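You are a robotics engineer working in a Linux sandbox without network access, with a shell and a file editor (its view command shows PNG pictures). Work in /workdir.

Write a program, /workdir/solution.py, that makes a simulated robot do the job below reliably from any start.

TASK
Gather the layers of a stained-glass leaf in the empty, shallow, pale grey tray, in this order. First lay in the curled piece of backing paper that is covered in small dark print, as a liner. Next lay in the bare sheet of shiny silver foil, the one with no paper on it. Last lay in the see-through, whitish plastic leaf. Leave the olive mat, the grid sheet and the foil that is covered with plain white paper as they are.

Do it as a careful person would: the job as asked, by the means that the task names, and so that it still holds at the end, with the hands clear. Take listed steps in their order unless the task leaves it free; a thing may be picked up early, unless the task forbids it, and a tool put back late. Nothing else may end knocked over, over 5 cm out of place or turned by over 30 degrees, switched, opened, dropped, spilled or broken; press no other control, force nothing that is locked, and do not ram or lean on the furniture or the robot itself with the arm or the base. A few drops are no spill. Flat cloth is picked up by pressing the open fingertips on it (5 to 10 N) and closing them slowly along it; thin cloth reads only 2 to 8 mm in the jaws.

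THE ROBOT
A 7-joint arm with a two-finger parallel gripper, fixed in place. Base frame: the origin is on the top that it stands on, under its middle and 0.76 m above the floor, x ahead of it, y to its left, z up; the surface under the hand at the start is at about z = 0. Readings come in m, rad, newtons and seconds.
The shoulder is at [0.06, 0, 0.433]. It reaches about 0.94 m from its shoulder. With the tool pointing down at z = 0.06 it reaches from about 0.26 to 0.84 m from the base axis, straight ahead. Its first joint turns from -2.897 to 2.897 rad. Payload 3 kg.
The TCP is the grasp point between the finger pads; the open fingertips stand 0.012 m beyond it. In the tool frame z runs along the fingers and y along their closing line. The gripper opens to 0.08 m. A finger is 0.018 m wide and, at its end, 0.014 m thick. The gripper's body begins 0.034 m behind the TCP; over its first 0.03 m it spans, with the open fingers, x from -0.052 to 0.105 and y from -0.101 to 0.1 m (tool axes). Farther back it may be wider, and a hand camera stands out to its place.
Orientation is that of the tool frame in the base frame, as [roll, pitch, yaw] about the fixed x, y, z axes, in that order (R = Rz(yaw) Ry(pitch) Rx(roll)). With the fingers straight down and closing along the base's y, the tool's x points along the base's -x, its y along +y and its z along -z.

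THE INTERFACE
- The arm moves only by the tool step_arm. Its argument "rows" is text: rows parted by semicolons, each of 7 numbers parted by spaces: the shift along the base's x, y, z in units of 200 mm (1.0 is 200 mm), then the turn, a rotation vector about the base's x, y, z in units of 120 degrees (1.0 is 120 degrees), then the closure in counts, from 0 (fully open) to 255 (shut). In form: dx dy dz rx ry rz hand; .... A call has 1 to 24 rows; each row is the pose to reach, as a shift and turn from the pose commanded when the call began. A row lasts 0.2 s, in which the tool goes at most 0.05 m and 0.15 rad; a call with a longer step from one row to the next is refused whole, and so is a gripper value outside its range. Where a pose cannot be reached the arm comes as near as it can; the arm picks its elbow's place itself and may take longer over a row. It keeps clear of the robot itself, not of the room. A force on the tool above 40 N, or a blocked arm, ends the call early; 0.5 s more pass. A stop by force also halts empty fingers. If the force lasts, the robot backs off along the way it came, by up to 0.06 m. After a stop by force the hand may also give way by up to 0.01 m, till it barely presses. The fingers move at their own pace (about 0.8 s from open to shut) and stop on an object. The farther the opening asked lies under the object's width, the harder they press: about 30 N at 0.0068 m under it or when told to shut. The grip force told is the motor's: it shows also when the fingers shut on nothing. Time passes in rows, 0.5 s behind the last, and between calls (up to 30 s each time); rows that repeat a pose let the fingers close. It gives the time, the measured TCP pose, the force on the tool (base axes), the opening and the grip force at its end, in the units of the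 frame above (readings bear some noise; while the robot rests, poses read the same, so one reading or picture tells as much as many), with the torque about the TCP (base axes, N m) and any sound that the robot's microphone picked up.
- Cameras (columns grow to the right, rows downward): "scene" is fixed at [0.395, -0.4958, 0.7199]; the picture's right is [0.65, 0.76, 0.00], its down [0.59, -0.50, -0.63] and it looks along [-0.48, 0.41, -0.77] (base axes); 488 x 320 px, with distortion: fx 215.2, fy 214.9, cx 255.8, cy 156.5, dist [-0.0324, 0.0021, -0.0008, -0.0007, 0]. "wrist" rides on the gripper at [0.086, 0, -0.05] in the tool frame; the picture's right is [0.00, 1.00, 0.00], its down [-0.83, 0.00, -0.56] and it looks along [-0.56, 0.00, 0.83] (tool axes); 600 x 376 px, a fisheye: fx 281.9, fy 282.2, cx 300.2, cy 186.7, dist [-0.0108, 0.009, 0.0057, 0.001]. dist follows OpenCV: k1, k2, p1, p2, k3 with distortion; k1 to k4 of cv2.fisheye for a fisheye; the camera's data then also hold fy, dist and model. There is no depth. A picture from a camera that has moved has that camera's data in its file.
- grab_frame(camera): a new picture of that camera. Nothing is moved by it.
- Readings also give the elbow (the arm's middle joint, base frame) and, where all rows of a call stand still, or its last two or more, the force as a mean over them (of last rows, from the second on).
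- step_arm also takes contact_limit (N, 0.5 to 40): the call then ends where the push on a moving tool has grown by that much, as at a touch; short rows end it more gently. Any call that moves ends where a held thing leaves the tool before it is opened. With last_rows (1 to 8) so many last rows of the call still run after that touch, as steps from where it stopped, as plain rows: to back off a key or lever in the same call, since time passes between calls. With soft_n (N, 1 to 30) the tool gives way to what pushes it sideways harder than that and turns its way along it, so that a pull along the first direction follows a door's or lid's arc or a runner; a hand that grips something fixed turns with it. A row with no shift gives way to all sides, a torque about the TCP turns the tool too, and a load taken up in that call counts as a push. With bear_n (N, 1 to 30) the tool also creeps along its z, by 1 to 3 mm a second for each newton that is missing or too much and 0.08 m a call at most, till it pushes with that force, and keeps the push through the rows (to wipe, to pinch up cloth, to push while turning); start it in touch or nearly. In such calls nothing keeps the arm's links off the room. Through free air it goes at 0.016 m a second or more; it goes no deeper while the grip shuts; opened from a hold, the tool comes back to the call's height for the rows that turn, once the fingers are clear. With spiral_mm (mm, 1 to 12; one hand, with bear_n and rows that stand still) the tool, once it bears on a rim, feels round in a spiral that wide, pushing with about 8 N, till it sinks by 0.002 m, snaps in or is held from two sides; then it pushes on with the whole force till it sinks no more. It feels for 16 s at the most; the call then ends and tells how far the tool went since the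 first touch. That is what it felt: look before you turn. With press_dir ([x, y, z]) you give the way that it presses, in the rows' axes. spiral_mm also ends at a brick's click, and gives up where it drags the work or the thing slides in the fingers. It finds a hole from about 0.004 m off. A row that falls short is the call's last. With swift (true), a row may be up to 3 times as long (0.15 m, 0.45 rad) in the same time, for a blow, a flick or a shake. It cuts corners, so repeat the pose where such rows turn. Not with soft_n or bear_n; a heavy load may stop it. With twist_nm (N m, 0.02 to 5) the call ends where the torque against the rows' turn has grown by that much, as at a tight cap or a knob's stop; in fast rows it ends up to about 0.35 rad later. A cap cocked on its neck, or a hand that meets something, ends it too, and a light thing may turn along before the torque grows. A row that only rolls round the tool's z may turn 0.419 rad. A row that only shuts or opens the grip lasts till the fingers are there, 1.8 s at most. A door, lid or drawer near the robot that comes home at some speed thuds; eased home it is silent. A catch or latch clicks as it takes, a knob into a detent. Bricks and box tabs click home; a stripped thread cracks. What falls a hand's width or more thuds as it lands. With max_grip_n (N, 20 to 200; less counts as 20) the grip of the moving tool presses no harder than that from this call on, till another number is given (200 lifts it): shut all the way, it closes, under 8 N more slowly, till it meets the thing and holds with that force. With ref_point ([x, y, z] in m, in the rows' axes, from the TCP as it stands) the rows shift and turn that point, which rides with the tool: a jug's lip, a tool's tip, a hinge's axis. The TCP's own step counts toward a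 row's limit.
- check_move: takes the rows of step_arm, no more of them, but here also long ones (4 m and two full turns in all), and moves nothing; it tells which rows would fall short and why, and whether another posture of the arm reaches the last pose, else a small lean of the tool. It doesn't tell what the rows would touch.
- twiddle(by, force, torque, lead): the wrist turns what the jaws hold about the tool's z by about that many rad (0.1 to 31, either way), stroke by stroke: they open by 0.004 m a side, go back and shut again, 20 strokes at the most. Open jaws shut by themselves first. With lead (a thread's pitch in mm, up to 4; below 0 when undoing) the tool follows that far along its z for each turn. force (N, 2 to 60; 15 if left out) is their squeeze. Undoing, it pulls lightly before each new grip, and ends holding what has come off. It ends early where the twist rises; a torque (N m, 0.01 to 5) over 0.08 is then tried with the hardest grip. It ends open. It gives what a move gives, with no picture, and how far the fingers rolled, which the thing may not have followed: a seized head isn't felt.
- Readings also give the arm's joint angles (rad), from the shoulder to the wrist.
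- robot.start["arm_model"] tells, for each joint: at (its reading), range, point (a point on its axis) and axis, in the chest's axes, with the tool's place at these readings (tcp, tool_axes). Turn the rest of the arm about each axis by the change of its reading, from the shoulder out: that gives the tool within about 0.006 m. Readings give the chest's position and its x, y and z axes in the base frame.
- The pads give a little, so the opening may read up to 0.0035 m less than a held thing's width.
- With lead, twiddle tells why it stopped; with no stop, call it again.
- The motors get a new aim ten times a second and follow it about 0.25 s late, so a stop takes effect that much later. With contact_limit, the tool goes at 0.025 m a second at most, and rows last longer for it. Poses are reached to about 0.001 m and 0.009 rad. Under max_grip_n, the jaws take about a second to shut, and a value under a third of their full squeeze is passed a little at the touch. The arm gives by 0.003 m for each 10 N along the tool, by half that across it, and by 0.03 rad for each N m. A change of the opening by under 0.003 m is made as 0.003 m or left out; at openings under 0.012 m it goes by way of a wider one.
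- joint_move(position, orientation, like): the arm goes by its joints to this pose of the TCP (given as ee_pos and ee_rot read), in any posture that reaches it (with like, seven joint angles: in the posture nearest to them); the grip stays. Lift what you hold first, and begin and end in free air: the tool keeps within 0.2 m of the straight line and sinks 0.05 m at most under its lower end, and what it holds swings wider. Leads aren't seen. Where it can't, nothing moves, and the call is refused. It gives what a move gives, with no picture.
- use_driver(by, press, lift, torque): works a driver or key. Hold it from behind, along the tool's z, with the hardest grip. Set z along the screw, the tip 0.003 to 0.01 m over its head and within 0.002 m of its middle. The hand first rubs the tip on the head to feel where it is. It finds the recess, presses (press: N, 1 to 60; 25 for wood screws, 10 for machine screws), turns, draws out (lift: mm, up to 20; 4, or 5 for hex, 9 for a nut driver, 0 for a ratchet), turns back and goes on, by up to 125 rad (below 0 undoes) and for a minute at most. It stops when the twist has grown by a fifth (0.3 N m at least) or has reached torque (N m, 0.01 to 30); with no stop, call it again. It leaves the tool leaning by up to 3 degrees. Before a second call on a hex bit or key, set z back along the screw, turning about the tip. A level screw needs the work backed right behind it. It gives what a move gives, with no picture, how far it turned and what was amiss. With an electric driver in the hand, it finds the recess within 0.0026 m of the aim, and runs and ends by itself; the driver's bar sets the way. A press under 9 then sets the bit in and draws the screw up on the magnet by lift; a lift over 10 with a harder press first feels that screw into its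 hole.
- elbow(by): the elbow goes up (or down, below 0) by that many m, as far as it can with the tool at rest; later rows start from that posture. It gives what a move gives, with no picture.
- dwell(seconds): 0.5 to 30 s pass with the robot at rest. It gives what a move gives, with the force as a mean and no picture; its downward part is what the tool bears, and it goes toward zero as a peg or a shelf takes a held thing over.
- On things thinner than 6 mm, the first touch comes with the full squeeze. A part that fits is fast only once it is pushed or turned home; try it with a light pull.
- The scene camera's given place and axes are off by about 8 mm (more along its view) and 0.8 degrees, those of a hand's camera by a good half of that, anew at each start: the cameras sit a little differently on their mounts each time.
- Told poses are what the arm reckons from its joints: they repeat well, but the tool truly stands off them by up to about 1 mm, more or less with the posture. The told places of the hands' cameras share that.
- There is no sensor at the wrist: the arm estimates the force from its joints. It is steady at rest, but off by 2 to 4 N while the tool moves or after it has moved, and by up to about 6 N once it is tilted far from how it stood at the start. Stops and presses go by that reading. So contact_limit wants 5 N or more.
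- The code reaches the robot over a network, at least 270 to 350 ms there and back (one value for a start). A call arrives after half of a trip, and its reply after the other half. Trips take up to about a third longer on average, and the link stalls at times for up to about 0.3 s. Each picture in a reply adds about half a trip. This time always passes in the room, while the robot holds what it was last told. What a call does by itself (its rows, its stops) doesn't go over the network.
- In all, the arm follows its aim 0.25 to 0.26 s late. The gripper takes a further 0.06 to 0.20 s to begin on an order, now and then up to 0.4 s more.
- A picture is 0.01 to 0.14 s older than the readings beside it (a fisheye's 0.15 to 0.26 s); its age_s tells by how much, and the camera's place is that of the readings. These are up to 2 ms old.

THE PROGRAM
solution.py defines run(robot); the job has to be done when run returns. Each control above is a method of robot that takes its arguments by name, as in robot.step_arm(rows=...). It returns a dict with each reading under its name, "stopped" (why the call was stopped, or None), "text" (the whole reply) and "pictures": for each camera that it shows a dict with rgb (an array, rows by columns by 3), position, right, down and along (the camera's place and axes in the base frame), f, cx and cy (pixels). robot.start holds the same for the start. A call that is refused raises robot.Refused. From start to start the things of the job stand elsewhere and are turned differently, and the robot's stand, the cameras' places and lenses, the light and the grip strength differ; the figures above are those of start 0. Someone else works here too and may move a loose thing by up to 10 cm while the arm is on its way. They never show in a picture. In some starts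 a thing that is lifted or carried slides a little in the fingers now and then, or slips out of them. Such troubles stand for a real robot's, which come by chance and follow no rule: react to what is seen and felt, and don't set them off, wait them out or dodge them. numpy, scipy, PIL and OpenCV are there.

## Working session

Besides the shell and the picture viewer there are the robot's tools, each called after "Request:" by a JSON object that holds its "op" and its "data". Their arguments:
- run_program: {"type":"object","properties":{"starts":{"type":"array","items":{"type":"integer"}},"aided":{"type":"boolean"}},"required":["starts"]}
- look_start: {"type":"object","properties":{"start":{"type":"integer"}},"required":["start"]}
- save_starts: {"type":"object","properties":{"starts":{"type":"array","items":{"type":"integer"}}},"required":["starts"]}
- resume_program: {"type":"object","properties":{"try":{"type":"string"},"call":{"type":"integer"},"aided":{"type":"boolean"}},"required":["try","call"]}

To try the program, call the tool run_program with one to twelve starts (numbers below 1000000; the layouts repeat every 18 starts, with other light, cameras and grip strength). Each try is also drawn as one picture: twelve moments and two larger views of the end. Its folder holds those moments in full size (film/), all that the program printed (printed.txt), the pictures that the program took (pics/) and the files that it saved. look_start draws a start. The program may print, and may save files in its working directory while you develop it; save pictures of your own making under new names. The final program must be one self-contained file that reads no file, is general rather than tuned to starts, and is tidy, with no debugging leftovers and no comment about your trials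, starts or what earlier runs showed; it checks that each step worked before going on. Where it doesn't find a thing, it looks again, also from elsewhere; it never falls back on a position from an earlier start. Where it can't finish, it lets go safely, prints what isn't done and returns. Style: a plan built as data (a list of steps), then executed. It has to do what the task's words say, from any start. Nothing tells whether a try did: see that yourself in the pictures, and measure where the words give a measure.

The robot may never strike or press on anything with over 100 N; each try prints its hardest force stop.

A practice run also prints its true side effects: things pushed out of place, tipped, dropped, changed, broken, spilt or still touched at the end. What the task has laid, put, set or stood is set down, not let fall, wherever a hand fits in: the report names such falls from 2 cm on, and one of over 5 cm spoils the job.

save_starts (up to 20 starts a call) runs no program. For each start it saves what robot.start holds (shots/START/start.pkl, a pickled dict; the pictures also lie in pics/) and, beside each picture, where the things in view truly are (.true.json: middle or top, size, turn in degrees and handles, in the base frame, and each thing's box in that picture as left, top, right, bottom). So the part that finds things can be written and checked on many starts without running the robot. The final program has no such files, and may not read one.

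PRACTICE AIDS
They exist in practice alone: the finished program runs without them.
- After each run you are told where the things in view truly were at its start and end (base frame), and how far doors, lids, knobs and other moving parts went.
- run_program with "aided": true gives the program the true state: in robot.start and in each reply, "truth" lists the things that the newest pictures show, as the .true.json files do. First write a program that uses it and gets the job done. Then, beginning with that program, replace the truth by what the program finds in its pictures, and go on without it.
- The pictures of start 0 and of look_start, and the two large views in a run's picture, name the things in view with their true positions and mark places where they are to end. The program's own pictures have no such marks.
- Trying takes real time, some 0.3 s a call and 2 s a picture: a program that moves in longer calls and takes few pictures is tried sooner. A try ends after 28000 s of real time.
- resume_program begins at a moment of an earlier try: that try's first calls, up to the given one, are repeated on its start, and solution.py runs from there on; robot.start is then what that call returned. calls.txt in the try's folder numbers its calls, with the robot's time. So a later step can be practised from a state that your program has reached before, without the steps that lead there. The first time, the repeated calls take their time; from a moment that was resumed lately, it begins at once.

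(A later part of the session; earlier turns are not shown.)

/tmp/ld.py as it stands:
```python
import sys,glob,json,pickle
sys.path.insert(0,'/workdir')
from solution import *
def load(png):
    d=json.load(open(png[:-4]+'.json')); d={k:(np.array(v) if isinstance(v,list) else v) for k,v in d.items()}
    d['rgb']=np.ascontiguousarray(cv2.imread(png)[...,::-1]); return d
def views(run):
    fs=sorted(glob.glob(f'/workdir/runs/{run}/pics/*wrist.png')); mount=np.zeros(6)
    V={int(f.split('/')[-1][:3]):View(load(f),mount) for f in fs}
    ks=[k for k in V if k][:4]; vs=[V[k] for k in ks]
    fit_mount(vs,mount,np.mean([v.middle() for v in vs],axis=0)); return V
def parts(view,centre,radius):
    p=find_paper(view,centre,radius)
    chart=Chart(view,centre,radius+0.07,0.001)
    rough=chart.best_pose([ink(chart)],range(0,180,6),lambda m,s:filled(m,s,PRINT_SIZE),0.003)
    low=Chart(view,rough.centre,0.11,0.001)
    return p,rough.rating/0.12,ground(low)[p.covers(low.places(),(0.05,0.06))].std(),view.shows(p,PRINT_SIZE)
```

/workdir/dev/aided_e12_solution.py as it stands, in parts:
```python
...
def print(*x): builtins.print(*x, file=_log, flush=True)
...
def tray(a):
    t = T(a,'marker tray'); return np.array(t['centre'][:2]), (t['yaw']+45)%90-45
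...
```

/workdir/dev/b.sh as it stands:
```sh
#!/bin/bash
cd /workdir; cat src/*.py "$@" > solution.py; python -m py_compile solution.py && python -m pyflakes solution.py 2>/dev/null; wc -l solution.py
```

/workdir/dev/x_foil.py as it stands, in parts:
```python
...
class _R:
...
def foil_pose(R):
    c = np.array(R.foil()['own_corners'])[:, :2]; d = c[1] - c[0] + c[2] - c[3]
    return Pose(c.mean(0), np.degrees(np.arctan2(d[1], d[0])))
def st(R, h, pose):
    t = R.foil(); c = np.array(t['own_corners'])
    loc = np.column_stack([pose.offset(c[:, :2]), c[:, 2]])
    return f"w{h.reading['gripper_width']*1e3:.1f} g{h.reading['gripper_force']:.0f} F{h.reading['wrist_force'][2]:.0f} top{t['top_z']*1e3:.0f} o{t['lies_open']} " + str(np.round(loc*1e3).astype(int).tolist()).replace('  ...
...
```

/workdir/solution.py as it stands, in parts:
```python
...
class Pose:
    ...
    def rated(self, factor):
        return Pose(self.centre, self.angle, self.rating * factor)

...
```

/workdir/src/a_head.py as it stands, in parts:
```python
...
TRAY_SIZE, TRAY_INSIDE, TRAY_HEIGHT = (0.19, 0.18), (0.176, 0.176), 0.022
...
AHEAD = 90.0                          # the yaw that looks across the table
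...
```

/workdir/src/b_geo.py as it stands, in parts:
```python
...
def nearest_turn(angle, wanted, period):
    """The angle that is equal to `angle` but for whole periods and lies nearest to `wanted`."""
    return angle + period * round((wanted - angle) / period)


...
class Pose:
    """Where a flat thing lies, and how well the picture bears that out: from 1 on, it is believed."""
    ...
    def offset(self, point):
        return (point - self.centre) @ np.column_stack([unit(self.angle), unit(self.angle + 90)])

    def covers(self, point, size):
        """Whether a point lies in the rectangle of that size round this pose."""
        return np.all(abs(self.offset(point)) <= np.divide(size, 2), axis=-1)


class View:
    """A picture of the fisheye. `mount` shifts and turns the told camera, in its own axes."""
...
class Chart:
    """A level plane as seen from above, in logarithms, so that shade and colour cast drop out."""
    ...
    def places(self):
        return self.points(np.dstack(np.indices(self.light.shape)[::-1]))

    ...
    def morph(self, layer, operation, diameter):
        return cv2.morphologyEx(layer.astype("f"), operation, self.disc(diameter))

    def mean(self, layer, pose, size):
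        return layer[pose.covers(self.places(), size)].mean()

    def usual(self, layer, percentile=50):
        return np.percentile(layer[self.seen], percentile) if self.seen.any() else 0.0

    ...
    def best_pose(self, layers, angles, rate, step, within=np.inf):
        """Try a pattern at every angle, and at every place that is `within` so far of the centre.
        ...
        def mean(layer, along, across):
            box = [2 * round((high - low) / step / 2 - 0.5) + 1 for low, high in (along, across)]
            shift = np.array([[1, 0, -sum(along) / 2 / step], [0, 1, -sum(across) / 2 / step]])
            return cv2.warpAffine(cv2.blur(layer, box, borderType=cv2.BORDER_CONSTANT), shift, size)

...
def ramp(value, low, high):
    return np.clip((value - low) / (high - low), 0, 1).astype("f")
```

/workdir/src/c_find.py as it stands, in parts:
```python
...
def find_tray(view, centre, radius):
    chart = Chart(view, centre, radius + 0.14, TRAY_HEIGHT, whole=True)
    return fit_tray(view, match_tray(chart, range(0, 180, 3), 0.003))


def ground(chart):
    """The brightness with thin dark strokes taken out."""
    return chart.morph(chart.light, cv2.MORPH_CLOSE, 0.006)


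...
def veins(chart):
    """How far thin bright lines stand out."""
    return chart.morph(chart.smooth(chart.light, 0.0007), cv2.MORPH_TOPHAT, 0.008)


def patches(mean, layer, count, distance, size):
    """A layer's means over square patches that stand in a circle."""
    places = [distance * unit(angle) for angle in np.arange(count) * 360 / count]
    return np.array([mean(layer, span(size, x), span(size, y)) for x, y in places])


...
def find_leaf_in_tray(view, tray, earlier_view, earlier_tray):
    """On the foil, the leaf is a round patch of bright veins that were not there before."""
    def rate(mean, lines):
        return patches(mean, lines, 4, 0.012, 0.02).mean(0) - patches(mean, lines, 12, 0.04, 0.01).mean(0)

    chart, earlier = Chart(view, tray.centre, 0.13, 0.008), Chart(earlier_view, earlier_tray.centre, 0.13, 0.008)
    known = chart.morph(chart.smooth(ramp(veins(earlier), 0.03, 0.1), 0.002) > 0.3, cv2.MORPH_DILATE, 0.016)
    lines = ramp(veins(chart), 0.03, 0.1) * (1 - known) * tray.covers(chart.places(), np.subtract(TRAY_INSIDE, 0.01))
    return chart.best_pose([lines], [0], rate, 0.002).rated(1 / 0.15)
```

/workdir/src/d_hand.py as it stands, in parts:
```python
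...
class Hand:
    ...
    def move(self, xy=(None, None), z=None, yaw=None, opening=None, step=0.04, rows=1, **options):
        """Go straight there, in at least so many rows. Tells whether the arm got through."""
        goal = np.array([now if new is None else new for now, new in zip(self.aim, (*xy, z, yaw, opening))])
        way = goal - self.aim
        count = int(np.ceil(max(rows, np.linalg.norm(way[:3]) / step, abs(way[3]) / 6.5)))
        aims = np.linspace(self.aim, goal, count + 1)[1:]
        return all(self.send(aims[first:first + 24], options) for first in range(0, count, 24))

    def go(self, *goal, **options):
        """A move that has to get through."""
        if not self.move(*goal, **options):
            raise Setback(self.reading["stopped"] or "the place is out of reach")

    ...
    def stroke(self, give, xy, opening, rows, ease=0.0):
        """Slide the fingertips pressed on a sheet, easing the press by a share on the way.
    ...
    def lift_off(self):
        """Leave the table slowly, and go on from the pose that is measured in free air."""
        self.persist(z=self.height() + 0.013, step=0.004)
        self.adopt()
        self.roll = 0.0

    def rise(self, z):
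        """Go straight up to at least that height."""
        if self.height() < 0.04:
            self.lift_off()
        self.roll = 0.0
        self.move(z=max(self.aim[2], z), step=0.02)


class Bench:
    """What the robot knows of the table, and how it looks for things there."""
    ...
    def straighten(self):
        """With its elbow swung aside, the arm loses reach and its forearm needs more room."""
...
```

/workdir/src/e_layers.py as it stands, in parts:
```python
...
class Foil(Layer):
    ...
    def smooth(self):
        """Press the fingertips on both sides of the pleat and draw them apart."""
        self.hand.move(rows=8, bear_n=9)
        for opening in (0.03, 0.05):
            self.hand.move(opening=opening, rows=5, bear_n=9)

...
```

View /tmp/m.png

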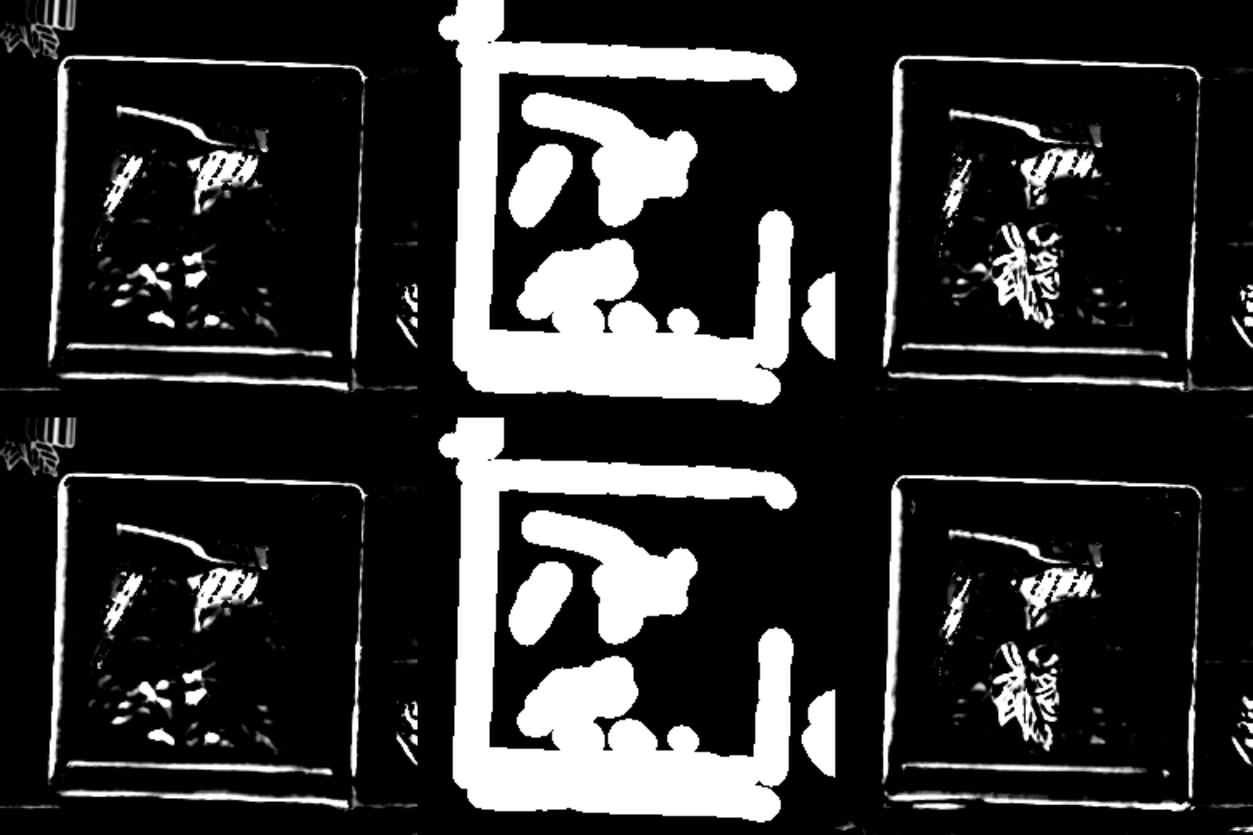

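```bash
cd /workdir; ls runs/*/x*_see_leaf.pkl | wc -l; ls runs/*/x*_see_foil.pkl | wc -l; ls runs/*/x*_see_paper.pkl | wc -l; nproc; cat > /tmp/ds.py <<'E'
import sys; sys.path.insert(0,'/tmp')
from ld import *
import re, os
from multiprocessing import Pool
def aided(f):
    d=pickle.load(open(f,'rb'))
    if 'mount' not in d: return None
    T={t['name']:t for t in d['truth'] or []}
    if 'marker tray' not in T: return None
    v=View(d['pic'],d['mount']); c=np.array(T['marker tray']['centre'][:2]); t=find_tray(v,c,0.05)
    if t.rating<1 or np.linalg.norm(t.centre-c)>0.01: return None
    t.angle=nearest_turn(t.angle,90,90)
    def inn(n): return np.array(T[n]['centre'][:2]) if n in T and t.covers(np.array(T[n]['centre'][:2]),TRAY_INSIDE) and T[n]['centre'][2]<0.03 else None
    return dict(name=f,view=v,tray=t,leaf=inn('uncolored acetate leaf'),foil=inn('flat foil piece'))
def unaided(run):
    V=views(run); out=[]
    ks=[k for k in V if k and abs(V[k].picture['position'][2]-0.22)<0.012 and V[k].picture['position'][1]>0.53]
    for k in ks:
        v=V[k]; t=find_tray(v,np.array([.22,.53]),0.12); t.angle=nearest_turn(t.angle,90,90)
        out.append(dict(name=f'{run}/{k}',view=v,tray=t))
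    out=out[:3]
    if len(out)==3:
        for o,(f,l) in zip(out,((None,None),(1,None),(1,1))): o['foil']=f; o['leaf']=l
        return out
    return []
if __name__=='__main__':
    fs=sorted(glob.glob('/workdir/runs/*/x*_see_*.pkl'))
    rs=[os.path.basename(r) for p in ('054','065','068','069') for r in sorted(glob.glob(f'/workdir/runs/{p}_*'))]
    with Pool() as p: A=[a for a in p.map(aided,fs) if a]; U=sum(p.map(unaided,rs),[])
    pickle.dump(A+U,open('/tmp/tray_ds.pkl','wb')); print(len(A),len(U))
E
time python3 /tmp/ds.py
```

```text
77
77
88
2
178 0
real	1m55.356s
user	3m34.479s
sys	0m3.625s
```

```bash
cd /workdir; cat > /tmp/t2.py <<'E'
import sys; sys.path.insert(0,'/tmp')
from ld import *
V=views('069_start334')
for k in list(V)[:28]: print(k,np.round(V[k].picture['position'],3))
E
python3 /tmp/t2.py
```

```text
0 [0.077 0.39  0.294]
5 [0.2   0.333 0.321]
8 [0.435 0.176 0.321]
12 [0.42  0.012 0.32 ]
16 [0.369 0.119 0.321]
20 [0.32  0.067 0.231]
23 [0.321 0.067 0.181]
32 [0.294 0.049 0.156]
36 [0.339 0.526 0.156]
41 [0.362 0.482 0.081]
53 [0.244 0.427 0.22 ]
57 [0.58  0.001 0.221]
60 [0.58  0.002 0.221]
75 [0.585 0.012 0.15 ]
79 [0.246 0.426 0.151]
84 [0.242 0.46  0.101]
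99 [0.243 0.426 0.221]
103 [0.136 0.302 0.221]
106 [0.135 0.302 0.161]
120 [0.134 0.301 0.221]
123 [0.13  0.292 0.161]
135 [0.152 0.302 0.116]
138 [0.247 0.427 0.117]
143 [0.23  0.471 0.096]
154 [0.243 0.427 0.22 ]
157 [0.243 0.427 0.191]
164 [0.13  0.292 0.221]
168 [0.067 0.331 0.221]
```

```bash
cd /workdir; cat > /tmp/ds2.py <<'E'
import sys; sys.path.insert(0,'/tmp')
from ld import *
import os
from multiprocessing import Pool
def unaided(run):
    V=views(run); out=[]
    for k in V:
        p=V[k].picture['position']
        if k and abs(p[2]-0.22)<0.012 and p[1]>0.37 and len(out)<3:
            v=V[k]; t=find_tray(v,np.array([.22,.53]),0.12); t.angle=nearest_turn(t.angle,90,90)
            out.append(dict(name=f'{run}/{k}',view=v,tray=t))
    if len(out)==3:
        for o,(f,l) in zip(out,((None,None),(1,None),(1,1))): o['foil']=f; o['leaf']=l
        return out
    return []
if __name__=='__main__':
    rs=[os.path.basename(r) for p in ('054','065','068','069') for r in sorted(glob.glob(f'/workdir/runs/{p}_*'))]
    with Pool() as p: U=sum(p.map(unaided,rs),[])
    A=pickle.load(open('/tmp/tray_ds.pkl','rb'))
    pickle.dump(A+U,open('/tmp/tray_ds2.pkl','wb')); print(len(A),len(U))
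E
time python3 /tmp/ds2.py
cat > /tmp/t3.py <<'E'
import sys; sys.path.insert(0,'/tmp')
from ld import *
D=pickle.load(open('/tmp/tray_ds2.pkl','rb'))
def score(view,tray,top=0.005,lo=0.02,hi=0.07,grow=0.012,step=0.0005):
    def rate(mean, lines):
        return patches(mean, lines, 4, 0.012, 0.02).mean(0) - patches(mean, lines, 12, 0.04, 0.01).mean(0)
    chart=Chart(view,tray.centre,0.13,0.008,step)
    thin=chart.morph(chart.smooth(chart.light,0.0005),cv2.MORPH_TOPHAT,top)
    dark=ground(chart)-chart.light>0.3
    dark&=chart.light<chart.usual(chart.light[:],50)-0.3
    pr=chart.morph(dark,cv2.MORPH_DILATE,grow)
    lines=ramp(thin,lo,hi)*(1-pr)*tray.covers(chart.places(),np.subtract(TRAY_INSIDE,0.01))
    return chart.best_pose([lines],[0],rate,0.002)
def old(d,e): return find_leaf_in_tray(d['view'],d['tray'],e['view'],e['tray']).rating
if __name__=='__main__':
    P=[d for d in D if d['leaf'] is not None]; N=[d for d in D if d['leaf'] is None]
    print(len(P),len(N),sum(d['foil'] is not None for d in N))
    for kw in (dict(),dict(top=0.003),dict(top=0.004,lo=0.03,hi=0.08)):
        p=sorted((round(score(d['view'],d['tray'],**kw).rating,2),d['name'][-32:]) for d in P); n=sorted((round(score(d['view'],d['tray'],**kw).rating,2),d['name'][-32:]) for d in N)
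        print(kw,'\n P',p[:5],p[len(p)//2][0],'\n N',n[-5:],n[len(n)//2][0])
E
time python3 /tmp/t3.py
```

```text
178 105
87 196 95
{} 
 P [(0.12, '054_start308/165'), (0.23, '054_start302/134'), (0.27, '069_start335/160'), (0.28, '054_start303/139'), (0.29, '068_start325/144')] 0.53 
 N [(0.27, 'ns/059_start202/x18_see_foil.pkl'), (0.28, 'runs/018_start2/x28_see_foil.pkl'), (0.29, 'ns/046_start465/x16_see_foil.pkl'), (0.3, 'ns/063_start465/x16_see_foil.pkl'), (0.33, '068_start326/98')] 0.13
{'top': 0.003} 
 P [(0.08, '054_start308/165'), (0.1, '069_start335/160'), (0.11, '054_start302/134'), (0.11, '054_start303/139'), (0.14, '068_start319/145')] 0.35 
 N [(0.12, 's/057_start202/x12_see_paper.pkl'), (0.13, 'runs/018_start2/x28_see_foil.pkl'), (0.14, '068_start326/98'), (0.14, 'ns/063_start465/x16_see_foil.pkl'), (0.16, 'ns/059_start202/x18_see_foil.pkl')] 0.08
{'top': 0.004, 'lo': 0.03, 'hi': 0.08} 
 P [(0.1, '054_start308/165'), (0.14, '054_start302/134'), (0.15, '069_start335/160'), (0.17, '054_start303/139'), (0.2, '068_start325/144')] 0.43 
 N [(0.18, 'ns/046_start465/x16_see_foil.pkl'), (0.2, 'ns/059_start202/x18_see_foil.pkl'), (0.2, 'runs/018_start2/x28_see_foil.pkl'), (0.21, 'ns/063_start465/x16_see_foil.pkl'), (0.22, '068_start326/98')] 0.11
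real	1m27.455s
user	2m37.677s
sys	0m5.189s

real	0m47.614s
user	0m42.181s
sys	0m4.220s
```

```bash
cd /workdir; cat > /tmp/t4.py <<'E'
import sys; sys.path.insert(0,'/tmp')
from t3 import *
names=['054_start308/165','054_start302/134','069_start335/160','054_start303/139','068_start325/144','059_start202/x18_see_foil.pkl','018_start2/x28_see_foil.pkl','046_start465/x16_see_foil.pkl','063_start465/x16_see_foil.pkl','068_start326/98']
ims=[]
for n in names:
    d=next(d for d in D if d['name'].endswith(n))
    c=Chart(d['view'],d['tray'].centre,0.09,0.008,0.0006)
    g=np.clip((c.light-np.median(c.light))*300+128,0,255).astype('u1')
    ims.append(g)
cv2.imwrite('/tmp/m.png',np.vstack([np.hstack(ims[:5]),np.hstack(ims[5:])]))
E
python3 /tmp/t4.py
```

```text
(no output)
```

View /tmp/m.png

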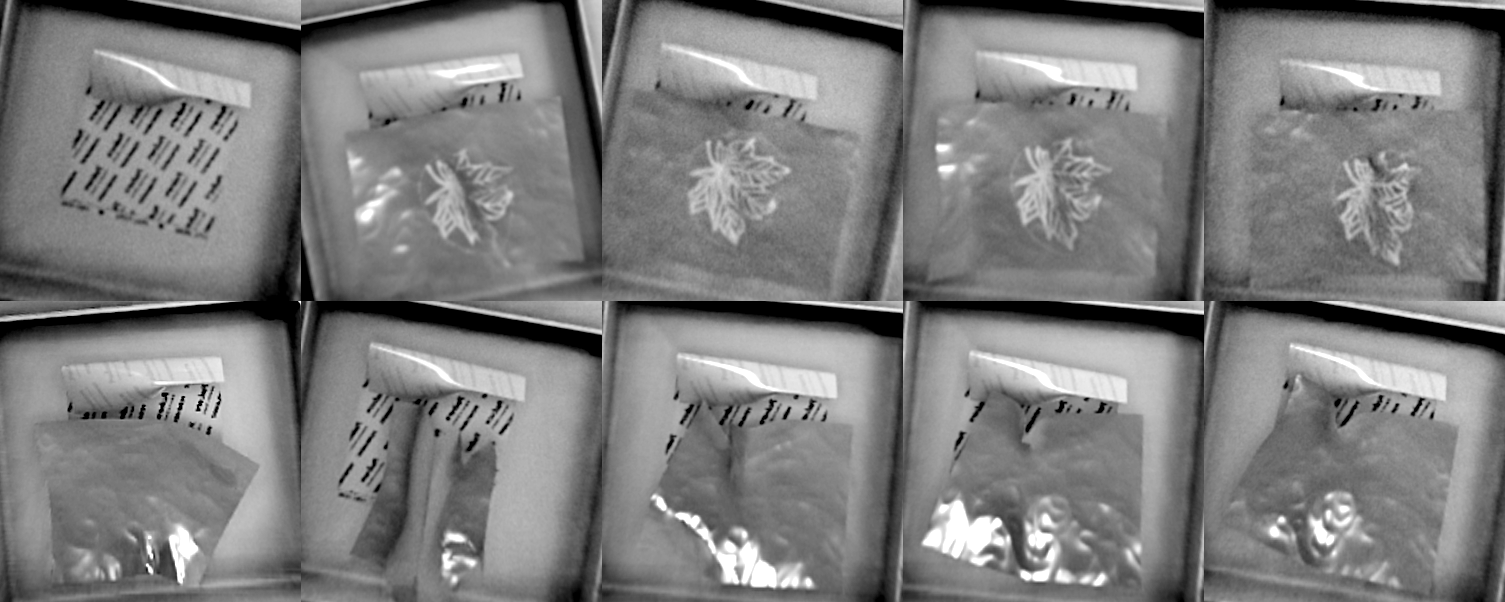

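```bash
cd /workdir; cat > /tmp/t5.py <<'E'
import sys; sys.path.insert(0,'/tmp')
from ld import *
D=[d for d in pickle.load(open('/tmp/tray_ds2.pkl','rb')) if '054_start308' not in d['name']]
run=lambda d:d['name'].rsplit('/',1)[0]
P=[];N=[];N2=[]
for i,d in enumerate(D):
    prev=[e for e in D[:i] if run(e)==run(d)]
    f=[e for e in prev if e['foil'] is not None and e['leaf'] is None]; p=[e for e in prev if e['foil'] is None and e['leaf'] is None]
    if d['leaf'] is not None and f: P.append((d,f[-1]))
    if d['leaf'] is None and d['foil'] is not None:
        if f: N2.append((d,f[0]))
        if p: N.append((d,p[-1]))
V=views('069_start334'); mk=lambda k:dict(name=f'334/{k}',view=V[k],tray=find_tray(V[k],np.array([.24,.53]),0.12))
P.append((mk(157),mk(99)))
def rate(mean, lines):
    return patches(mean, lines, 4, 0.012, 0.02).mean(0) - patches(mean, lines, 12, 0.04, 0.01).mean(0)
def old(d,e): return find_leaf_in_tray(d['view'],d['tray'],e['view'],e['tray']).rating*0.15
def sub(d,e,sig=0.003,glint=None):
    def lines(d):
        c=Chart(d['view'],d['tray'].centre,0.13,0.008); l=ramp(veins(c),0.03,0.1)
        if glint: l=l*(1-c.morph(c.light>c.usual(c.light[:])+glint,cv2.MORPH_DILATE,0.006))
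        return c,c.smooth(l,sig)
    (c,a),(_,b)=lines(d),lines(e)
    new=np.maximum(a-b,0)*d['tray'].covers(c.places(),np.subtract(TRAY_INSIDE,0.01))
    return c.best_pose([new],[0],rate,0.002).rating
print(len(P),len(N),len(N2))
for nm,f in (('old',old),('sub',sub),('sub2',lambda d,e:sub(d,e,0.002)),('subg',lambda d,e:sub(d,e,0.003,0.3))):
    r=[sorted((round(f(d,e),2),d['name'][-28:]) for d,e in S) for S in (P,N,N2)]
    print(nm,'\n P',r[0][:5],r[0][len(P)//2][0],'\n N',r[1][-4:],r[1][len(N)//2][0],'\n N2',r[2][-3:])
E
python3 /tmp/t5.py
```

```text
87 94 4
old 
 P [(0.11, '334/157'), (0.15, '069_start334/154'), (0.22, '/018_start9/x38_see_leaf.pkl'), (0.26, '054_start302/134'), (0.26, '054_start303/139')] 0.46 
 N [(0.3, '59_start202/x18_see_foil.pkl'), (0.31, '/018_start2/x28_see_foil.pkl'), (0.38, '63_start465/x16_see_foil.pkl'), (0.41, '46_start465/x16_see_foil.pkl')] 0.09 
 N2 [(0.04, '/018_start9/x33_see_leaf.pkl'), (0.04, '33_start237/x32_see_leaf.pkl'), (0.08, '50_start478/x25_see_leaf.pkl')]
sub 
 P [(0.23, '054_start302/134'), (0.24, '054_start303/139'), (0.26, '069_start335/160'), (0.29, '068_start325/144'), (0.29, '56_start308/x22_see_leaf.pkl')] 0.46 
 N [(0.31, '/018_start2/x28_see_foil.pkl'), (0.32, '068_start326/98'), (0.36, '63_start465/x16_see_foil.pkl'), (0.38, '46_start465/x16_see_foil.pkl')] 0.1 
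 N2 [(0.04, '33_start237/x32_see_leaf.pkl'), (0.06, '50_start478/x25_see_leaf.pkl'), (0.09, '/018_start9/x33_see_leaf.pkl')]
sub2 
 P [(0.24, '054_start302/134'), (0.25, '054_start303/139'), (0.28, '069_start335/160'), (0.29, '56_start308/x22_see_leaf.pkl'), (0.3, '068_start325/144')] 0.47 
 N [(0.33, '/018_start2/x28_see_foil.pkl'), (0.33, '068_start326/98'), (0.37, '63_start465/x16_see_foil.pkl'), (0.41, '46_start465/x16_see_foil.pkl')] 0.11 
 N2 [(0.06, '33_start237/x32_see_leaf.pkl'), (0.07, '50_start478/x25_see_leaf.pkl'), (0.11, '/018_start9/x33_see_leaf.pkl')]
subg 
 P [(0.15, '33_start215/x30_see_leaf.pkl'), (0.16, '48_start202/x30_see_leaf.pkl'), (0.19, '59_start202/x24_see_leaf.pkl'), (0.22, '054_start302/134'), (0.22, '46_start235/x24_see_leaf.pkl')] 0.37 
 N [(0.19, '069_start334/99'), (0.22, '/018_start2/x28_see_foil.pkl'), (0.24, '/018_start9/x27_see_foil.pkl'), (0.25, '/018_start9/x33_see_leaf.pkl')] 0.06 
 N2 [(0.04, '/018_start9/x33_see_leaf.pkl'), (0.04, '33_start237/x32_see_leaf.pkl'), (0.06, '50_start478/x25_see_leaf.pkl')]
```

```bash
cd /workdir; python3 - <<'E'
p='src/c_find.py'; s=open(p).read()
old=s[s.index('    chart, earlier = Chart(view, tray.centre, 0.13, 0.008)'):]
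new='''    chart, earlier = Chart(view, tray.centre, 0.13, 0.008), Chart(earlier_view, earlier_tray.centre, 0.13, 0.008)
    now, before = (chart.smooth(ramp(veins(one), 0.03, 0.1), 0.003) for one in (chart, earlier))
    lines = np.maximum(now - before, 0) * tray.covers(chart.places(), np.subtract(TRAY_INSIDE, 0.01))
    return chart.best_pose([lines], [0], rate, 0.002).rated(1 / 0.15)


'''
print(repr(old[-90:]))
open(p,'w').write(s.replace(old,new))
E
dev/b.sh; for r in runs/*/trials.txt; do d=$(dirname $r); echo $d; done | sed 's/_start.*//' | uniq | while read p; do f=$(ls -d ${p}_* | head -1); echo "## $p: $(grep -h '^VARIANTS' -A3 $f/solution.py | tr '\n' ' ' | cut -c1-420)"; cat ${p}_*/trials.txt | grep END | awk '{for(i=1;i<=NF;i++) if($i ~ /^o[01]/) o=$i; a[$2]=a[$2]" "$3":"o} END{for(k in a) print "   ",k,a[k]}'; done 2>&1 | cut -c1-520; cat dev/x_foil2.py | tail -30
```

```text
'AY_INSIDE, 0.01))\n    return chart.best_pose([lines], [0], rate, 0.002).rated(1 / 0.15)\n\n\n'
1025 solution.py
## runs/044: VARIANTS = {} def run(robot):     R = _R(robot); b = Bench(R); h = b.hand; b.straighten()     rng = np.random.default_rng(int(abs(robot.start['ee_pos'][0])*1e4)) -- VARIANTS = dict(   cur=dict(),   w50=dict(w0=0.050, w1=0.024),   w42=dict(w0=0.042, w1=0.020), 
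## runs/045: VARIANTS = {} def run(robot):     R = _R(robot); b = Bench(R); h = b.hand; b.straighten()     rng = np.random.default_rng(int(abs(robot.start['ee_pos'][0])*1e4)) -- VARIANTS = dict(   pos=dict(**K),   bear=dict(bear=9, **K),   bear9=dict(bear=9, roll=0.9, **K), 
## runs/049: VARIANTS = dict(   cur=dict(),   slow=dict(slow=True),   lift18=dict(slow=True, w2=0.018), 
## runs/051: 
## runs/052: VARIANTS = dict(   B=dict(roll=1.3, give=0.0035, ease=0.7),   D=dict(roll=1.6, give=0.004, ease=0.6),   E=dict(roll=1.1, give=0.0028, ease=0.6), 
## runs/053: VARIANTS = dict(   F=dict(roll=0.9, give=0.004, ease=0.6),   G=dict(roll=1.0, give=0.0035, ease=0.7), ) 
## runs/060: VARIANTS = dict(w66=dict(w0=0.066, pinch=staged), w52=dict(w0=0.052, pinch=staged), w46=dict(w0=0.046, pinch=staged)) 
    w66  0:o1.0 1:o0.76
    w52  1:o1.0
    w46  0:o0.91 2:o0.95 0:o1.0
## runs/061: VARIANTS = dict(A=dict(w0=0.066, pinch=raised(0.022, 0.0165)), B=dict(w0=0.066, pinch=raised(0.014, 0.0165))) 
    A  1:o0.98 1:o1.0 3:o0.96
    B  0:o1.0 2:o0.86 0:o1.0 2:o1.0 0:o0.96
## runs/062: VARIANTS = dict(C=dict(w0=0.066, pinch=raised(0.018, 0.016, 0.004)), D=dict(w0=0.066, pinch=raised(0.018, 0.016, max_grip_n=20))) 
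    C  1:o1.0 3:o0.97 1:o1.0 3:o0.77 1:o1.0 3:o0.85
    D  0:o1.0 2:o1.0 4:o0.73 0:o1.0 2:o1.0 0:o1.0 2:o1.0
## runs/066: VARIANTS = dict(E=dict(w0=0.070, pinch=raised(0.03))) 
    E  0:o1.0 1:o1.0 2:o1.0 0:o1.0 1:o1.0 2:o1.0 0:o1.0 1:o1.0 2:o1.0 0:o0.98 1:o1.0 2:o1.0

# ===== experiment: repeated foil pinches (aided)
class _R:
    def __init__(s, r): s.r, s.start, s.Refused, s.T = r, r.start, r.Refused, {}; s.note(r.start)
    def note(s, rep):
        for t in rep.get('truth') or []: s.T[t['name']] = t
        return rep
    def step_arm(s, **k): return s.note(s.r.step_arm(**k))
    def grab_frame(s, **k): return s.note(s.r.grab_frame(**k))
    def check_move(s, **k): return s.r.check_move(**k)
    def joint_move(s, **k): return s.note(s.r.joint_move(**k))
    def foil(s): return s.T['flat foil piece']
def foil_pose(R):
    c = np.array(R.foil()['own_corners'])[:, :2]; d = c[1] - c[0] + c[2] - c[3]
    return Pose(c.mean(0), np.degrees(np.arctan2(d[1], d[0])))
def st(R, h, pose):
    t = R.foil(); c = np.array(t['own_corners'])
    loc = np.column_stack([pose.offset(c[:, :2]), c[:, 2]])
    return f"w{h.reading['gripper_width']*1e3:.1f} g{h.reading['gripper_force']:.0f} F{h.reading['wrist_force'][2]:.0f} top{t['top_z']*1e3:.0f} o{t['lies_open']} " + str(np.round(loc*1e3).astype(int).tolist()).replace(' ', '')

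def run(robot):
    R = _R(robot); h = Hand(R); h.go(); pose = foil_pose(R)
    print('rot', np.round(np.degrees(h.reading['ee_rot']), 2), h.reading['joint angles'])
    def log(tag): print(tag, st(R, h, pose), np.round(np.degrees(h.reading['ee_rot']), 1), np.round(pose.offset(np.array(h.reading['ee_pos'][:2]))*1e3, 1))
    grip = Pose(np.array([0.5795, 0.0995]), 94)
    h.go(grip.centre, 0.06, 94, W0); h.lower(0.015)
    pinch(h, grip, log)
    h.persist(z=h.height() + 0.0028, step=0.002); h.persist(opening=0.0, rows=4, max_grip_n=20); log('shut')
```

```bash
cd /workdir; cat runs/060_*/trials.txt | grep -v "back\|up " | cut -c1-130; grep -h "pleat\|shut" runs/066_*/trials.txt | cut -c1-130
```

```text
== 0 w46 w46.4 g0 F0 top0 o1.0 [[-70,-50,0],[70,-50,0],[70,50,0],[-70,50,0]]
    26 w25.3 g1 F6 top20 o1.0 [[-63,-47,0],[71,-48,0],[67,52,0],[-55,52,6]]
    12 w11.8 g0 F6 top26 o0.98 [[-57,-45,0],[67,-47,0],[61,53,2],[-46,52,8]]
    0 w1.6 g41 F6 top24 o0.72 [[-43,-44,21],[72,-14,19],[28,71,0],[-46,46,8]]
    END w46 0 w49.4 g0 F-1 top23 o0.91 [[-61,-51,12],[62,-35,14],[42,61,9],[-71,41,16]]
== 0 w66 w66.0 g0 F0 top0 o1.0 [[-70,-50,0],[70,-50,0],[70,50,0],[-70,50,0]]
    46 w45.6 g0 F6 top20 o0.98 [[-60,-49,0],[60,-50,0],[61,50,0],[-59,50,0]]
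    26 w25.2 g0 F6 top23 o0.86 [[-49,-49,0],[48,-52,0],[53,48,0],[-48,51,0]]
    12 w11.2 g0 F5 top23 o0.78 [[-44,-48,7],[46,-50,0],[49,49,5],[-42,51,0]]
    0 w1.7 g26 F4 top23 o0.74 [[-40,-49,8],[49,-47,0],[44,52,5],[-46,47,0]]
    END w66 0 w49.6 g0 F-0 top29 o1.0 [[-60,-50,23],[57,-45,29],[65,51,15],[-69,46,10]]
== 1 w52 w52.4 g0 F-0 top26 o1.0 [[-64,-48,12],[60,-45,26],[71,49,5],[-66,48,6]]
    32 w30.9 g0 F5 top22 o0.93 [[-54,-48,6],[52,-48,22],[61,47,6],[-55,49,0]]
    12 w10.5 g0 F5 top23 o0.76 [[-44,-48,6],[38,-50,22],[55,44,7],[-45,49,0]]
    0 w1.7 g25 F4 top24 o0.71 [[-40,-49,4],[40,-45,23],[47,48,0],[-44,47,0]]
    END w52 1 w50.0 g0 F-3 top23 o1.0 [[-61,-50,6],[61,-46,23],[69,49,3],[-66,46,3]]
== 2 w46 w46.2 g0 F1 top23 o1.0 [[-63,-48,6],[59,-47,23],[69,47,3],[-65,48,3]]
    26 w24.5 g0 F4 top23 o0.91 [[-56,-46,6],[49,-46,23],[57,49,3],[-52,50,1]]
    12 w10.9 g0 F4 top23 o0.77 [[-50,-46,4],[42,-47,23],[50,48,3],[-46,51,1]]
    0 w1.7 g26 F3 top23 o0.73 [[-42,-49,3],[38,-47,22],[47,47,3],[-44,48,1]]
    END w46 2 w50.0 g0 F-1 top19 o0.95 [[-54,-50,12],[58,-46,19],[62,49,5],[-60,47,0]]
== 0 w46 w45.8 g0 F-2 top0 o1.0 [[-70,-50,0],[70,-50,0],[70,50,0],[-70,50,0]]
    26 w25.2 g0 F5 top9 o1.0 [[-68,-50,0],[64,-50,3],[65,48,0],[-70,49,0]]
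    12 w11.5 g1 F6 top12 o1.0 [[-69,-50,0],[59,-50,4],[60,48,0],[-71,48,0]]
    0 w0.0 g31 F8 top15 o0.96 [[-64,-49,0],[56,-50,6],[58,47,0],[-64,50,0]]
    END w46 0 w49.9 g0 F-1 top12 o1.0 [[-53,-48,3],[70,-50,4],[70,49,2],[-52,51,1]]
== 1 w66 w66.0 g0 F0 top13 o1.0 [[-60,-49,3],[62,-49,5],[61,50,0],[-61,50,1]]
    46 w44.6 g1 F6 top18 o0.74 [[-50,-47,6],[50,-51,3],[54,48,0],[-48,50,5]]
    26 w24.5 g1 F6 top22 o0.66 [[-41,-48,0],[47,-49,2],[46,47,8],[-38,50,6]]
    12 w11.5 g1 F8 top16 o0.62 [[-36,-47,5],[46,-45,11],[36,49,13],[-32,50,2]]
    0 w1.7 g40 F9 top20 o0.54 [[-27,-51,0],[51,-31,13],[16,47,20],[-37,44,7]]
    END w66 1 w50.4 g0 F-2 top21 o0.76 [[-38,-49,14],[63,-34,21],[35,48,21],[-51,43,9]]
    pleat w28.8 g0 F3 top23 o0.86 [[-50,-50,0],[48,-51,0],[52,49,0],[-48,51,0]]
    shut w1.7 g19 F-1 top24 o0.78 [[-49,-51,1],[46,-49,0],[44,50,0],[-50,50,0]]
    pleat w28.7 g2 F8 top24 o0.74 [[-44,-50,0],[47,-48,0],[45,50,3],[-44,49,0]]
    shut w1.7 g22 F-1 top25 o0.74 [[-46,-49,0],[46,-50,0],[46,49,4],[-44,50,0]]
    pleat w28.4 g0 F4 top22 o0.88 [[-61,-49,0],[47,-50,0],[46,49,4],[-57,50,0]]
    shut w1.7 g22 F-1 top23 o0.76 [[-47,-50,0],[44,-51,0],[45,48,5],[-45,49,0]]
    pleat w29.5 g0 F7 top23 o0.85 [[-50,-51,0],[51,-50,0],[51,49,0],[-50,50,0]]
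    shut w1.8 g22 F-0 top24 o0.76 [[-49,-50,0],[45,-50,0],[47,49,0],[-47,51,0]]
    pleat w30.2 g0 F4 top22 o0.93 [[-60,-50,0],[49,-50,0],[50,50,0],[-61,50,0]]
    shut w1.8 g24 F-0 top24 o0.77 [[-48,-49,0],[46,-50,0],[46,49,2],[-47,51,0]]
    pleat w30.2 g0 F7 top23 o0.83 [[-50,-48,0],[46,-50,0],[49,50,3],[-49,52,2]]
    shut w1.8 g23 F-1 top26 o0.81 [[-47,-49,6],[46,-49,0],[46,51,1],[-48,51,5]]
    pleat w29.6 g1 F8 top23 o0.85 [[-50,-51,0],[51,-50,0],[51,50,0],[-50,50,0]]
    shut w1.7 g22 F0 top24 o0.74 [[-51,-48,0],[43,-52,0],[47,48,0],[-46,50,0]]
    pleat w29.9 g0 F7 top23 o0.81 [[-47,-51,0],[48,-50,0],[49,50,0],[-48,49,0]]
    shut w1.7 g15 F-1 top25 o0.78 [[-46,-51,1],[47,-49,0],[46,51,0],[-48,49,0]]
    pleat w29.6 g0 F7 top21 o0.91 [[-61,-48,0],[53,-51,0],[57,49,0],[-58,52,0]]
    shut w1.7 g16 F0 top24 o0.78 [[-47,-50,0],[46,-48,0],[44,51,0],[-49,50,0]]
    pleat w29.2 g0 F5 top23 o0.83 [[-50,-50,0],[50,-50,0],[50,50,0],[-50,50,0]]
    shut w1.7 g26 F-2 top24 o0.78 [[-46,-50,0],[47,-51,0],[48,50,0],[-46,50,0]]
    pleat w29.6 g1 F5 top23 o0.78 [[-44,-47,15],[46,-51,0],[46,49,2],[-47,48,1]]
    shut w1.7 g26 F-1 top25 o0.77 [[-41,-49,14],[49,-50,0],[46,49,0],[-46,46,1]]
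    pleat w29.2 g0 F4 top23 o0.8 [[-46,-46,15],[48,-50,1],[48,50,0],[-48,49,2]]
    shut w1.7 g26 F-2 top25 o0.76 [[-42,-49,11],[46,-51,0],[49,48,0],[-44,51,7]]
```

```bash
cd /workdir; cat > /tmp/t6.py <<'E'
import glob,json,numpy as np
skew={'312','326','334'}
for r in sorted(glob.glob('/workdir/runs/06[789]_*')):
    out=[]
    for f in sorted(glob.glob(r+'/pics/*wrist.json')):
        d=json.load(open(f)); p=np.array(d['position'])
        if p[0]>0.5 and abs(p[2]-0.15)<0.005:
            y=np.array(d['right']); z=np.array([0,0,-1.]); x=np.cross(y,z)
            t=p-0.086*x; c=np.array([0.53 if t[0]<0.555 else 0.58, 0.05 if t[1]<0.075 else 0.1]); a=np.radians(4.1)
            o=(t[:2]-c)@np.array([[np.cos(a),-np.sin(a)],[np.sin(a),np.cos(a)]])
            print(r[-12:],np.round(o*1e3,1),round(np.degrees(np.arctan2(-y[1],-y[0])),1),'SKEW' if r[-3:] in skew else ''); break
E
python3 /tmp/t6.py
```

```text
067_start309 [1.  0.2] 4.1 
067_start312 [-0.2  0.8] 3.8 SKEW
067_start313 [-1.  -1.2] 4.2 
067_start314 [-0.6  0.9] 3.8 
068_start318 [2.4 1.4] 4.1 
068_start319 [ 1.8 -0.3] 4.2 
068_start320 [ 1.  -0.7] 4.0 
068_start321 [-0.6 -2. ] 3.9 
068_start322 [-0.3  1.3] 3.9 
068_start323 [ 1.2 -0.9] 4.0 
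068_start324 [-0.6 -1.9] 4.0 
068_start325 [-0.4 -1.3] 3.9 
068_start326 [-0.2 -2.1] 4.0 SKEW
069_start327 [ 0.4 -2.7] 4.0 
069_start328 [ 0.5 -1.6] 4.0 
069_start329 [ 0.2 -0.3] 4.3 
069_start330 [ 1.8 -1. ] 4.3 
069_start331 [0.2 0.9] 4.1 
069_start332 [ 0.2 -0.5] 4.0 
069_start333 [-1.3  1.3] 4.0 
069_start334 [-1.6 -2. ] 4.4 SKEW
069_start335 [-1.9 -0.9] 3.9 
```

```bash
cd /workdir; python3 - <<'E'
s=open('dev/x_foil.py').read()
head=s[:s.index('def run(robot):')]
open('dev/x_foil3.py','w').write(head+'''
def run(robot):
    R = _R(robot); b = Bench(R); h = b.hand; b.straighten()
    rng = np.random.default_rng(int(abs(robot.start['ee_pos'][0])*1e4 + robot.start['pictures']['wrist']['f']*1e3))
    out = open('trials.txt', 'w')
    def say(*a): print(*a, file=out, flush=True)
    h.go(z=0.27); h.go((0.55, 0.05), 0.2, 90)
    for n in range(16):
        try:
            pose = foil_pose(R); w = (0.07, 0.062, 0.056, 0.05)[n % 4]
            grip = Pose(pose.centre + rng.normal(0, 0.0013, 2), nearest_turn(pose.angle + 90, AHEAD, 180))
            h.go(grip.centre, 0.03, grip.angle, w); h.move(z=0.015, step=0.005)
            say('==', n, w, np.round(pose.offset(grip.centre)*1e3, 1), st(R, h, pose))
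            h.stroke(0.0028, grip.centre, opening=w-0.006, rows=2); h.move(rows=2); say('    s', st(R, h, pose))
            h.stroke(0.0028, grip.centre, opening=w, rows=2)
            h.lift_off()
        except (Setback, robot.Refused) as e:
            say('ERR', e); h.rise(0.04)
''')
E
dev/b.sh dev/x_foil3.py
```

```text
1062 solution.py
```

Request:
{"op": "run_program", "data": {"starts": [312], "aided": true}}

```text
start 312: the program ran to its end; ended at 226 s after 130 calls; force stops 0; side effects: none; picture: runs/070_start312/film.png
truly, at the start (base frame, m): printed backing paper middle [0.298, 0.165, 0.004], its own corners [[0.289, 0.118, 0.01], [0.357, 0.119, 0.001], [0.356, 0.213, 0.0], [0.287, 0.212, 0.01]], 77% lying open; marker tray middle [0.232, 0.519, 0.011], turned 9.0 degrees; flat foil piece middle [0.58, 0.1, 0.0], its own corners [[0.514, 0.045, 0.0], [0.653, 0.055, 0.0], [0.646, 0.155, 0.0], [0.507, 0.145, 0.0]], 100% lying open; uncolored acetate leaf middle [0.135, 0.402, 0.0], its own corners [[0.101, 0.393, 0.0], [0.145, 0.367, 0.0], [0.164, 0.41, 0.0], [0.127, 0.436, 0.0]], 100% lying open; glue bottle middle [-0.05, 0.6, 0.088], turned 0.0 degrees; pencil middle [-0.07, 0.4, 0.004], turned 80.0 degrees; pen pot middle [0.05, 0.585, 0.049], turned 0.0 degrees; glue stick middle [-0.12, 0.61, 0.049], turned 0.0 degrees; eraser middle [-0.12, 0.285, 0.006], turned 15.0 degrees; embossing folder cover middle [-0.3, 0.422, 0.049], turned to -0.0 degrees (shut 0.0, open 99.0); press bed middle [-0.3, 0.425, 0.04], slid to 0.0 (shut 0.0, open 0.23); tape dispenser middle [-0.27, 0.595, 0.036], turned 0.0 degrees; bone folder middle [0.263, 0.39, 0.003], turned 8.0 degrees; cream card middle [-0.105, 0.14, 0.0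], its own corners [[-0.05, 0.068, 0.0], [-0.055, 0.216, 0.0], [-0.16, 0.212, 0.0], [-0.155, 0.064, 0.0]], 100% lying open; press roller middle [-0.415, 0.425, 0.071], turned to 0.0 degrees (shut 0.0, open 360.0); press crank middle [-0.415, 0.299, 0.103], turned to 0.0 degrees (shut 0.0, open 360.0)
truly, at the end (base frame, m): printed backing paper middle [0.298, 0.165, 0.004], its own corners [[0.289, 0.118, 0.01], [0.357, 0.119, 0.001], [0.356, 0.213, 0.0], [0.287, 0.212, 0.01]], 77% lying open; marker tray middle [0.232, 0.519, 0.011], turned 9.0 degrees; flat foil piece middle [0.58, 0.097, 0.001], its own corners [[0.516, 0.04, 0.0], [0.655, 0.055, 0.0], [0.644, 0.155, 0.0], [0.506, 0.14, 0.0]], 100% lying open; uncolored acetate leaf middle [0.135, 0.402, 0.0], its own corners [[0.101, 0.393, 0.0], [0.145, 0.367, 0.0], [0.164, 0.41, 0.0], [0.127, 0.436, 0.0]], 100% lying open; ink pad middle [0.73, 0.125, 0.008], turned 0.0 degrees; brush tip cap middle [0.478, 0.216, 0.007], turned -176.0 degrees; card with a powdered leaf middle [0.585, 0.275, 0.0], its own corners [[0.635, 0.199, 0.0], [0.64, 0.347, 0.0], [0.535, 0.351, 0.0], [0.53, 0.203, 0.0]], 100% lying open; marker middle [0.475, 0.261, 0.007], turned -176.0 degrees; brush tip cap middle [0.457, 0.265, 0.007], turned 9.0 degrees; brush tip cap middle [0.377, 0.229, 0.008], turned -23.0 degrees; wood block stamp middle [0.835, 0.09, 0.014], turned 6.0 degrees; felt ink dauber middle [0.83, 0.16, 0.032], turned 0.0 degrees; marker middle [0.449, 0.31, 0.007], turned 9.0 degrees; fine tip cap middle [0.47, 0.338, 0.007], turned -176.0 degrees; marker middle [0.384, 0.274, 0.008], turned 5.0 degrees; marker middle [0.413, 0.308, 0.008], turned 176.0 degrees
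truly, parts that move: embossing folder cover turns from 0 (shut) to 99 (open) degrees: -0 at the start, -0 to -0 on the way, -0 at the end; press bed slides from 0 (shut) to 230 (open) mm: 0 at the start, 0 to 0 on the way, 0 at the end; press roller turns from 0 (shut) to 360 (open) degrees: 0 at the start, 0 to 0 on the way, 0 at the end; press crank turns from 0 (shut) to 360 (open) degrees: 0 at the start, 0 to 0 on the way, 0 at the end
```

```bash
cd /workdir; cat runs/070_*/trials.txt | cut -c1-130
```

```text
== 0 0.07 [-0.2  0.2] w70.0 g0 F3 top0 o1.0 [[-70,-50,0],[70,-50,0],[70,50,0],[-70,50,0]]
    s w63.2 g1 F10 top12 o1.0 [[-66,-49,0],[68,-50,0],[68,50,0],[-66,50,0]]
== 1 0.062 [ 0.8 -1.1] w62.0 g0 F2 top4 o1.0 [[-70,-50,0],[70,-50,0],[70,50,0],[-70,50,0]]
    s w55.2 g0 F9 top13 o1.0 [[-66,-49,0],[67,-50,0],[67,50,0],[-66,50,0]]
== 2 0.056 [ 0.1 -0.5] w55.6 g0 F2 top4 o1.0 [[-70,-50,0],[70,-50,0],[70,50,0],[-70,50,0]]
    s w50.0 g0 F9 top12 o1.0 [[-67,-50,0],[68,-50,0],[68,49,0],[-67,50,0]]
== 3 0.05 [-1.  -0.2] w49.8 g0 F2 top4 o1.0 [[-69,-50,0],[69,-50,0],[70,50,0],[-70,50,0]]
    s w43.2 g0 F7 top13 o1.0 [[-66,-50,0],[66,-50,0],[67,50,0],[-66,50,0]]
== 4 0.07 [-1.6  1.3] w70.0 g0 F1 top5 o1.0 [[-70,-50,0],[70,-50,0],[70,50,0],[-70,50,0]]
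    s w63.2 g0 F9 top13 o1.0 [[-66,-50,0],[67,-50,0],[67,50,0],[-66,50,0]]
== 5 0.062 [-0.7  0.6] w62.2 g0 F2 top4 o1.0 [[-70,-50,0],[70,-50,0],[70,50,0],[-70,50,0]]
    s w55.4 g0 F8 top13 o1.0 [[-66,-49,0],[67,-50,0],[66,50,0],[-67,50,0]]
== 6 0.056 [-0.3 -0.7] w55.4 g0 F2 top4 o1.0 [[-69,-50,0],[69,-50,0],[70,50,0],[-70,50,0]]
    s w49.8 g1 F9 top12 o1.0 [[-66,-50,0],[67,-50,0],[68,49,0],[-66,50,0]]
== 7 0.05 [0.1 0.2] w49.6 g0 F1 top4 o1.0 [[-70,-50,0],[69,-50,0],[70,50,0],[-69,50,0]]
    s w43.8 g1 F8 top12 o1.0 [[-66,-50,0],[67,-50,0],[68,50,0],[-65,51,0]]
== 8 0.07 [0.2 0.8] w69.6 g0 F2 top4 o1.0 [[-70,-50,0],[70,-50,0],[70,50,0],[-70,50,0]]
    s w64.0 g0 F8 top12 o1.0 [[-66,-50,0],[68,-50,0],[67,50,0],[-67,49,0]]
== 9 0.062 [1.9 0.2] w61.8 g0 F2 top4 o1.0 [[-70,-50,0],[70,-50,0],[69,50,0],[-69,50,0]]
    s w55.0 g0 F8 top13 o1.0 [[-66,-51,0],[67,-50,0],[66,49,0],[-66,50,0]]
== 10 0.056 [2.3 3.3] w56.0 g0 F1 top5 o1.0 [[-69,-50,0],[69,-50,0],[70,50,0],[-70,50,0]]
    s w49.4 g1 F9 top13 o1.0 [[-65,-51,0],[67,-50,0],[67,50,0],[-66,50,0]]
== 11 0.05 [-0.8 -0.9] w50.2 g0 F2 top5 o1.0 [[-69,-50,0],[69,-50,0],[70,50,0],[-70,50,0]]
    s w43.2 g0 F6 top13 o1.0 [[-65,-51,0],[66,-50,0],[67,49,0],[-66,50,0]]
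== 12 0.07 [-0.8 -1.1] w70.2 g0 F1 top5 o1.0 [[-70,-50,0],[70,-50,0],[69,50,0],[-69,50,0]]
    s w63.6 g1 F9 top13 o1.0 [[-65,-51,0],[68,-50,0],[67,49,0],[-65,50,0]]
== 13 0.062 [-0.1 -0. ] w62.4 g0 F2 top4 o1.0 [[-70,-50,0],[70,-50,0],[69,50,0],[-69,50,0]]
    s w56.0 g0 F9 top13 o1.0 [[-65,-51,0],[68,-50,0],[67,50,0],[-66,49,0]]
== 14 0.056 [-1.2  0.1] w55.6 g0 F1 top5 o1.0 [[-70,-50,0],[70,-50,0],[70,50,0],[-70,50,0]]
    s w49.8 g0 F6 top12 o1.0 [[-66,-51,0],[67,-50,0],[67,50,0],[-66,50,0]]
== 15 0.05 [1.3 0.9] w50.0 g0 F2 top4 o1.0 [[-70,-50,0],[70,-50,0],[70,50,0],[-70,50,0]]
    s w43.6 g0 F9 top13 o1.0 [[-65,-51,0],[68,-50,0],[67,50,0],[-66,49,0]]
```

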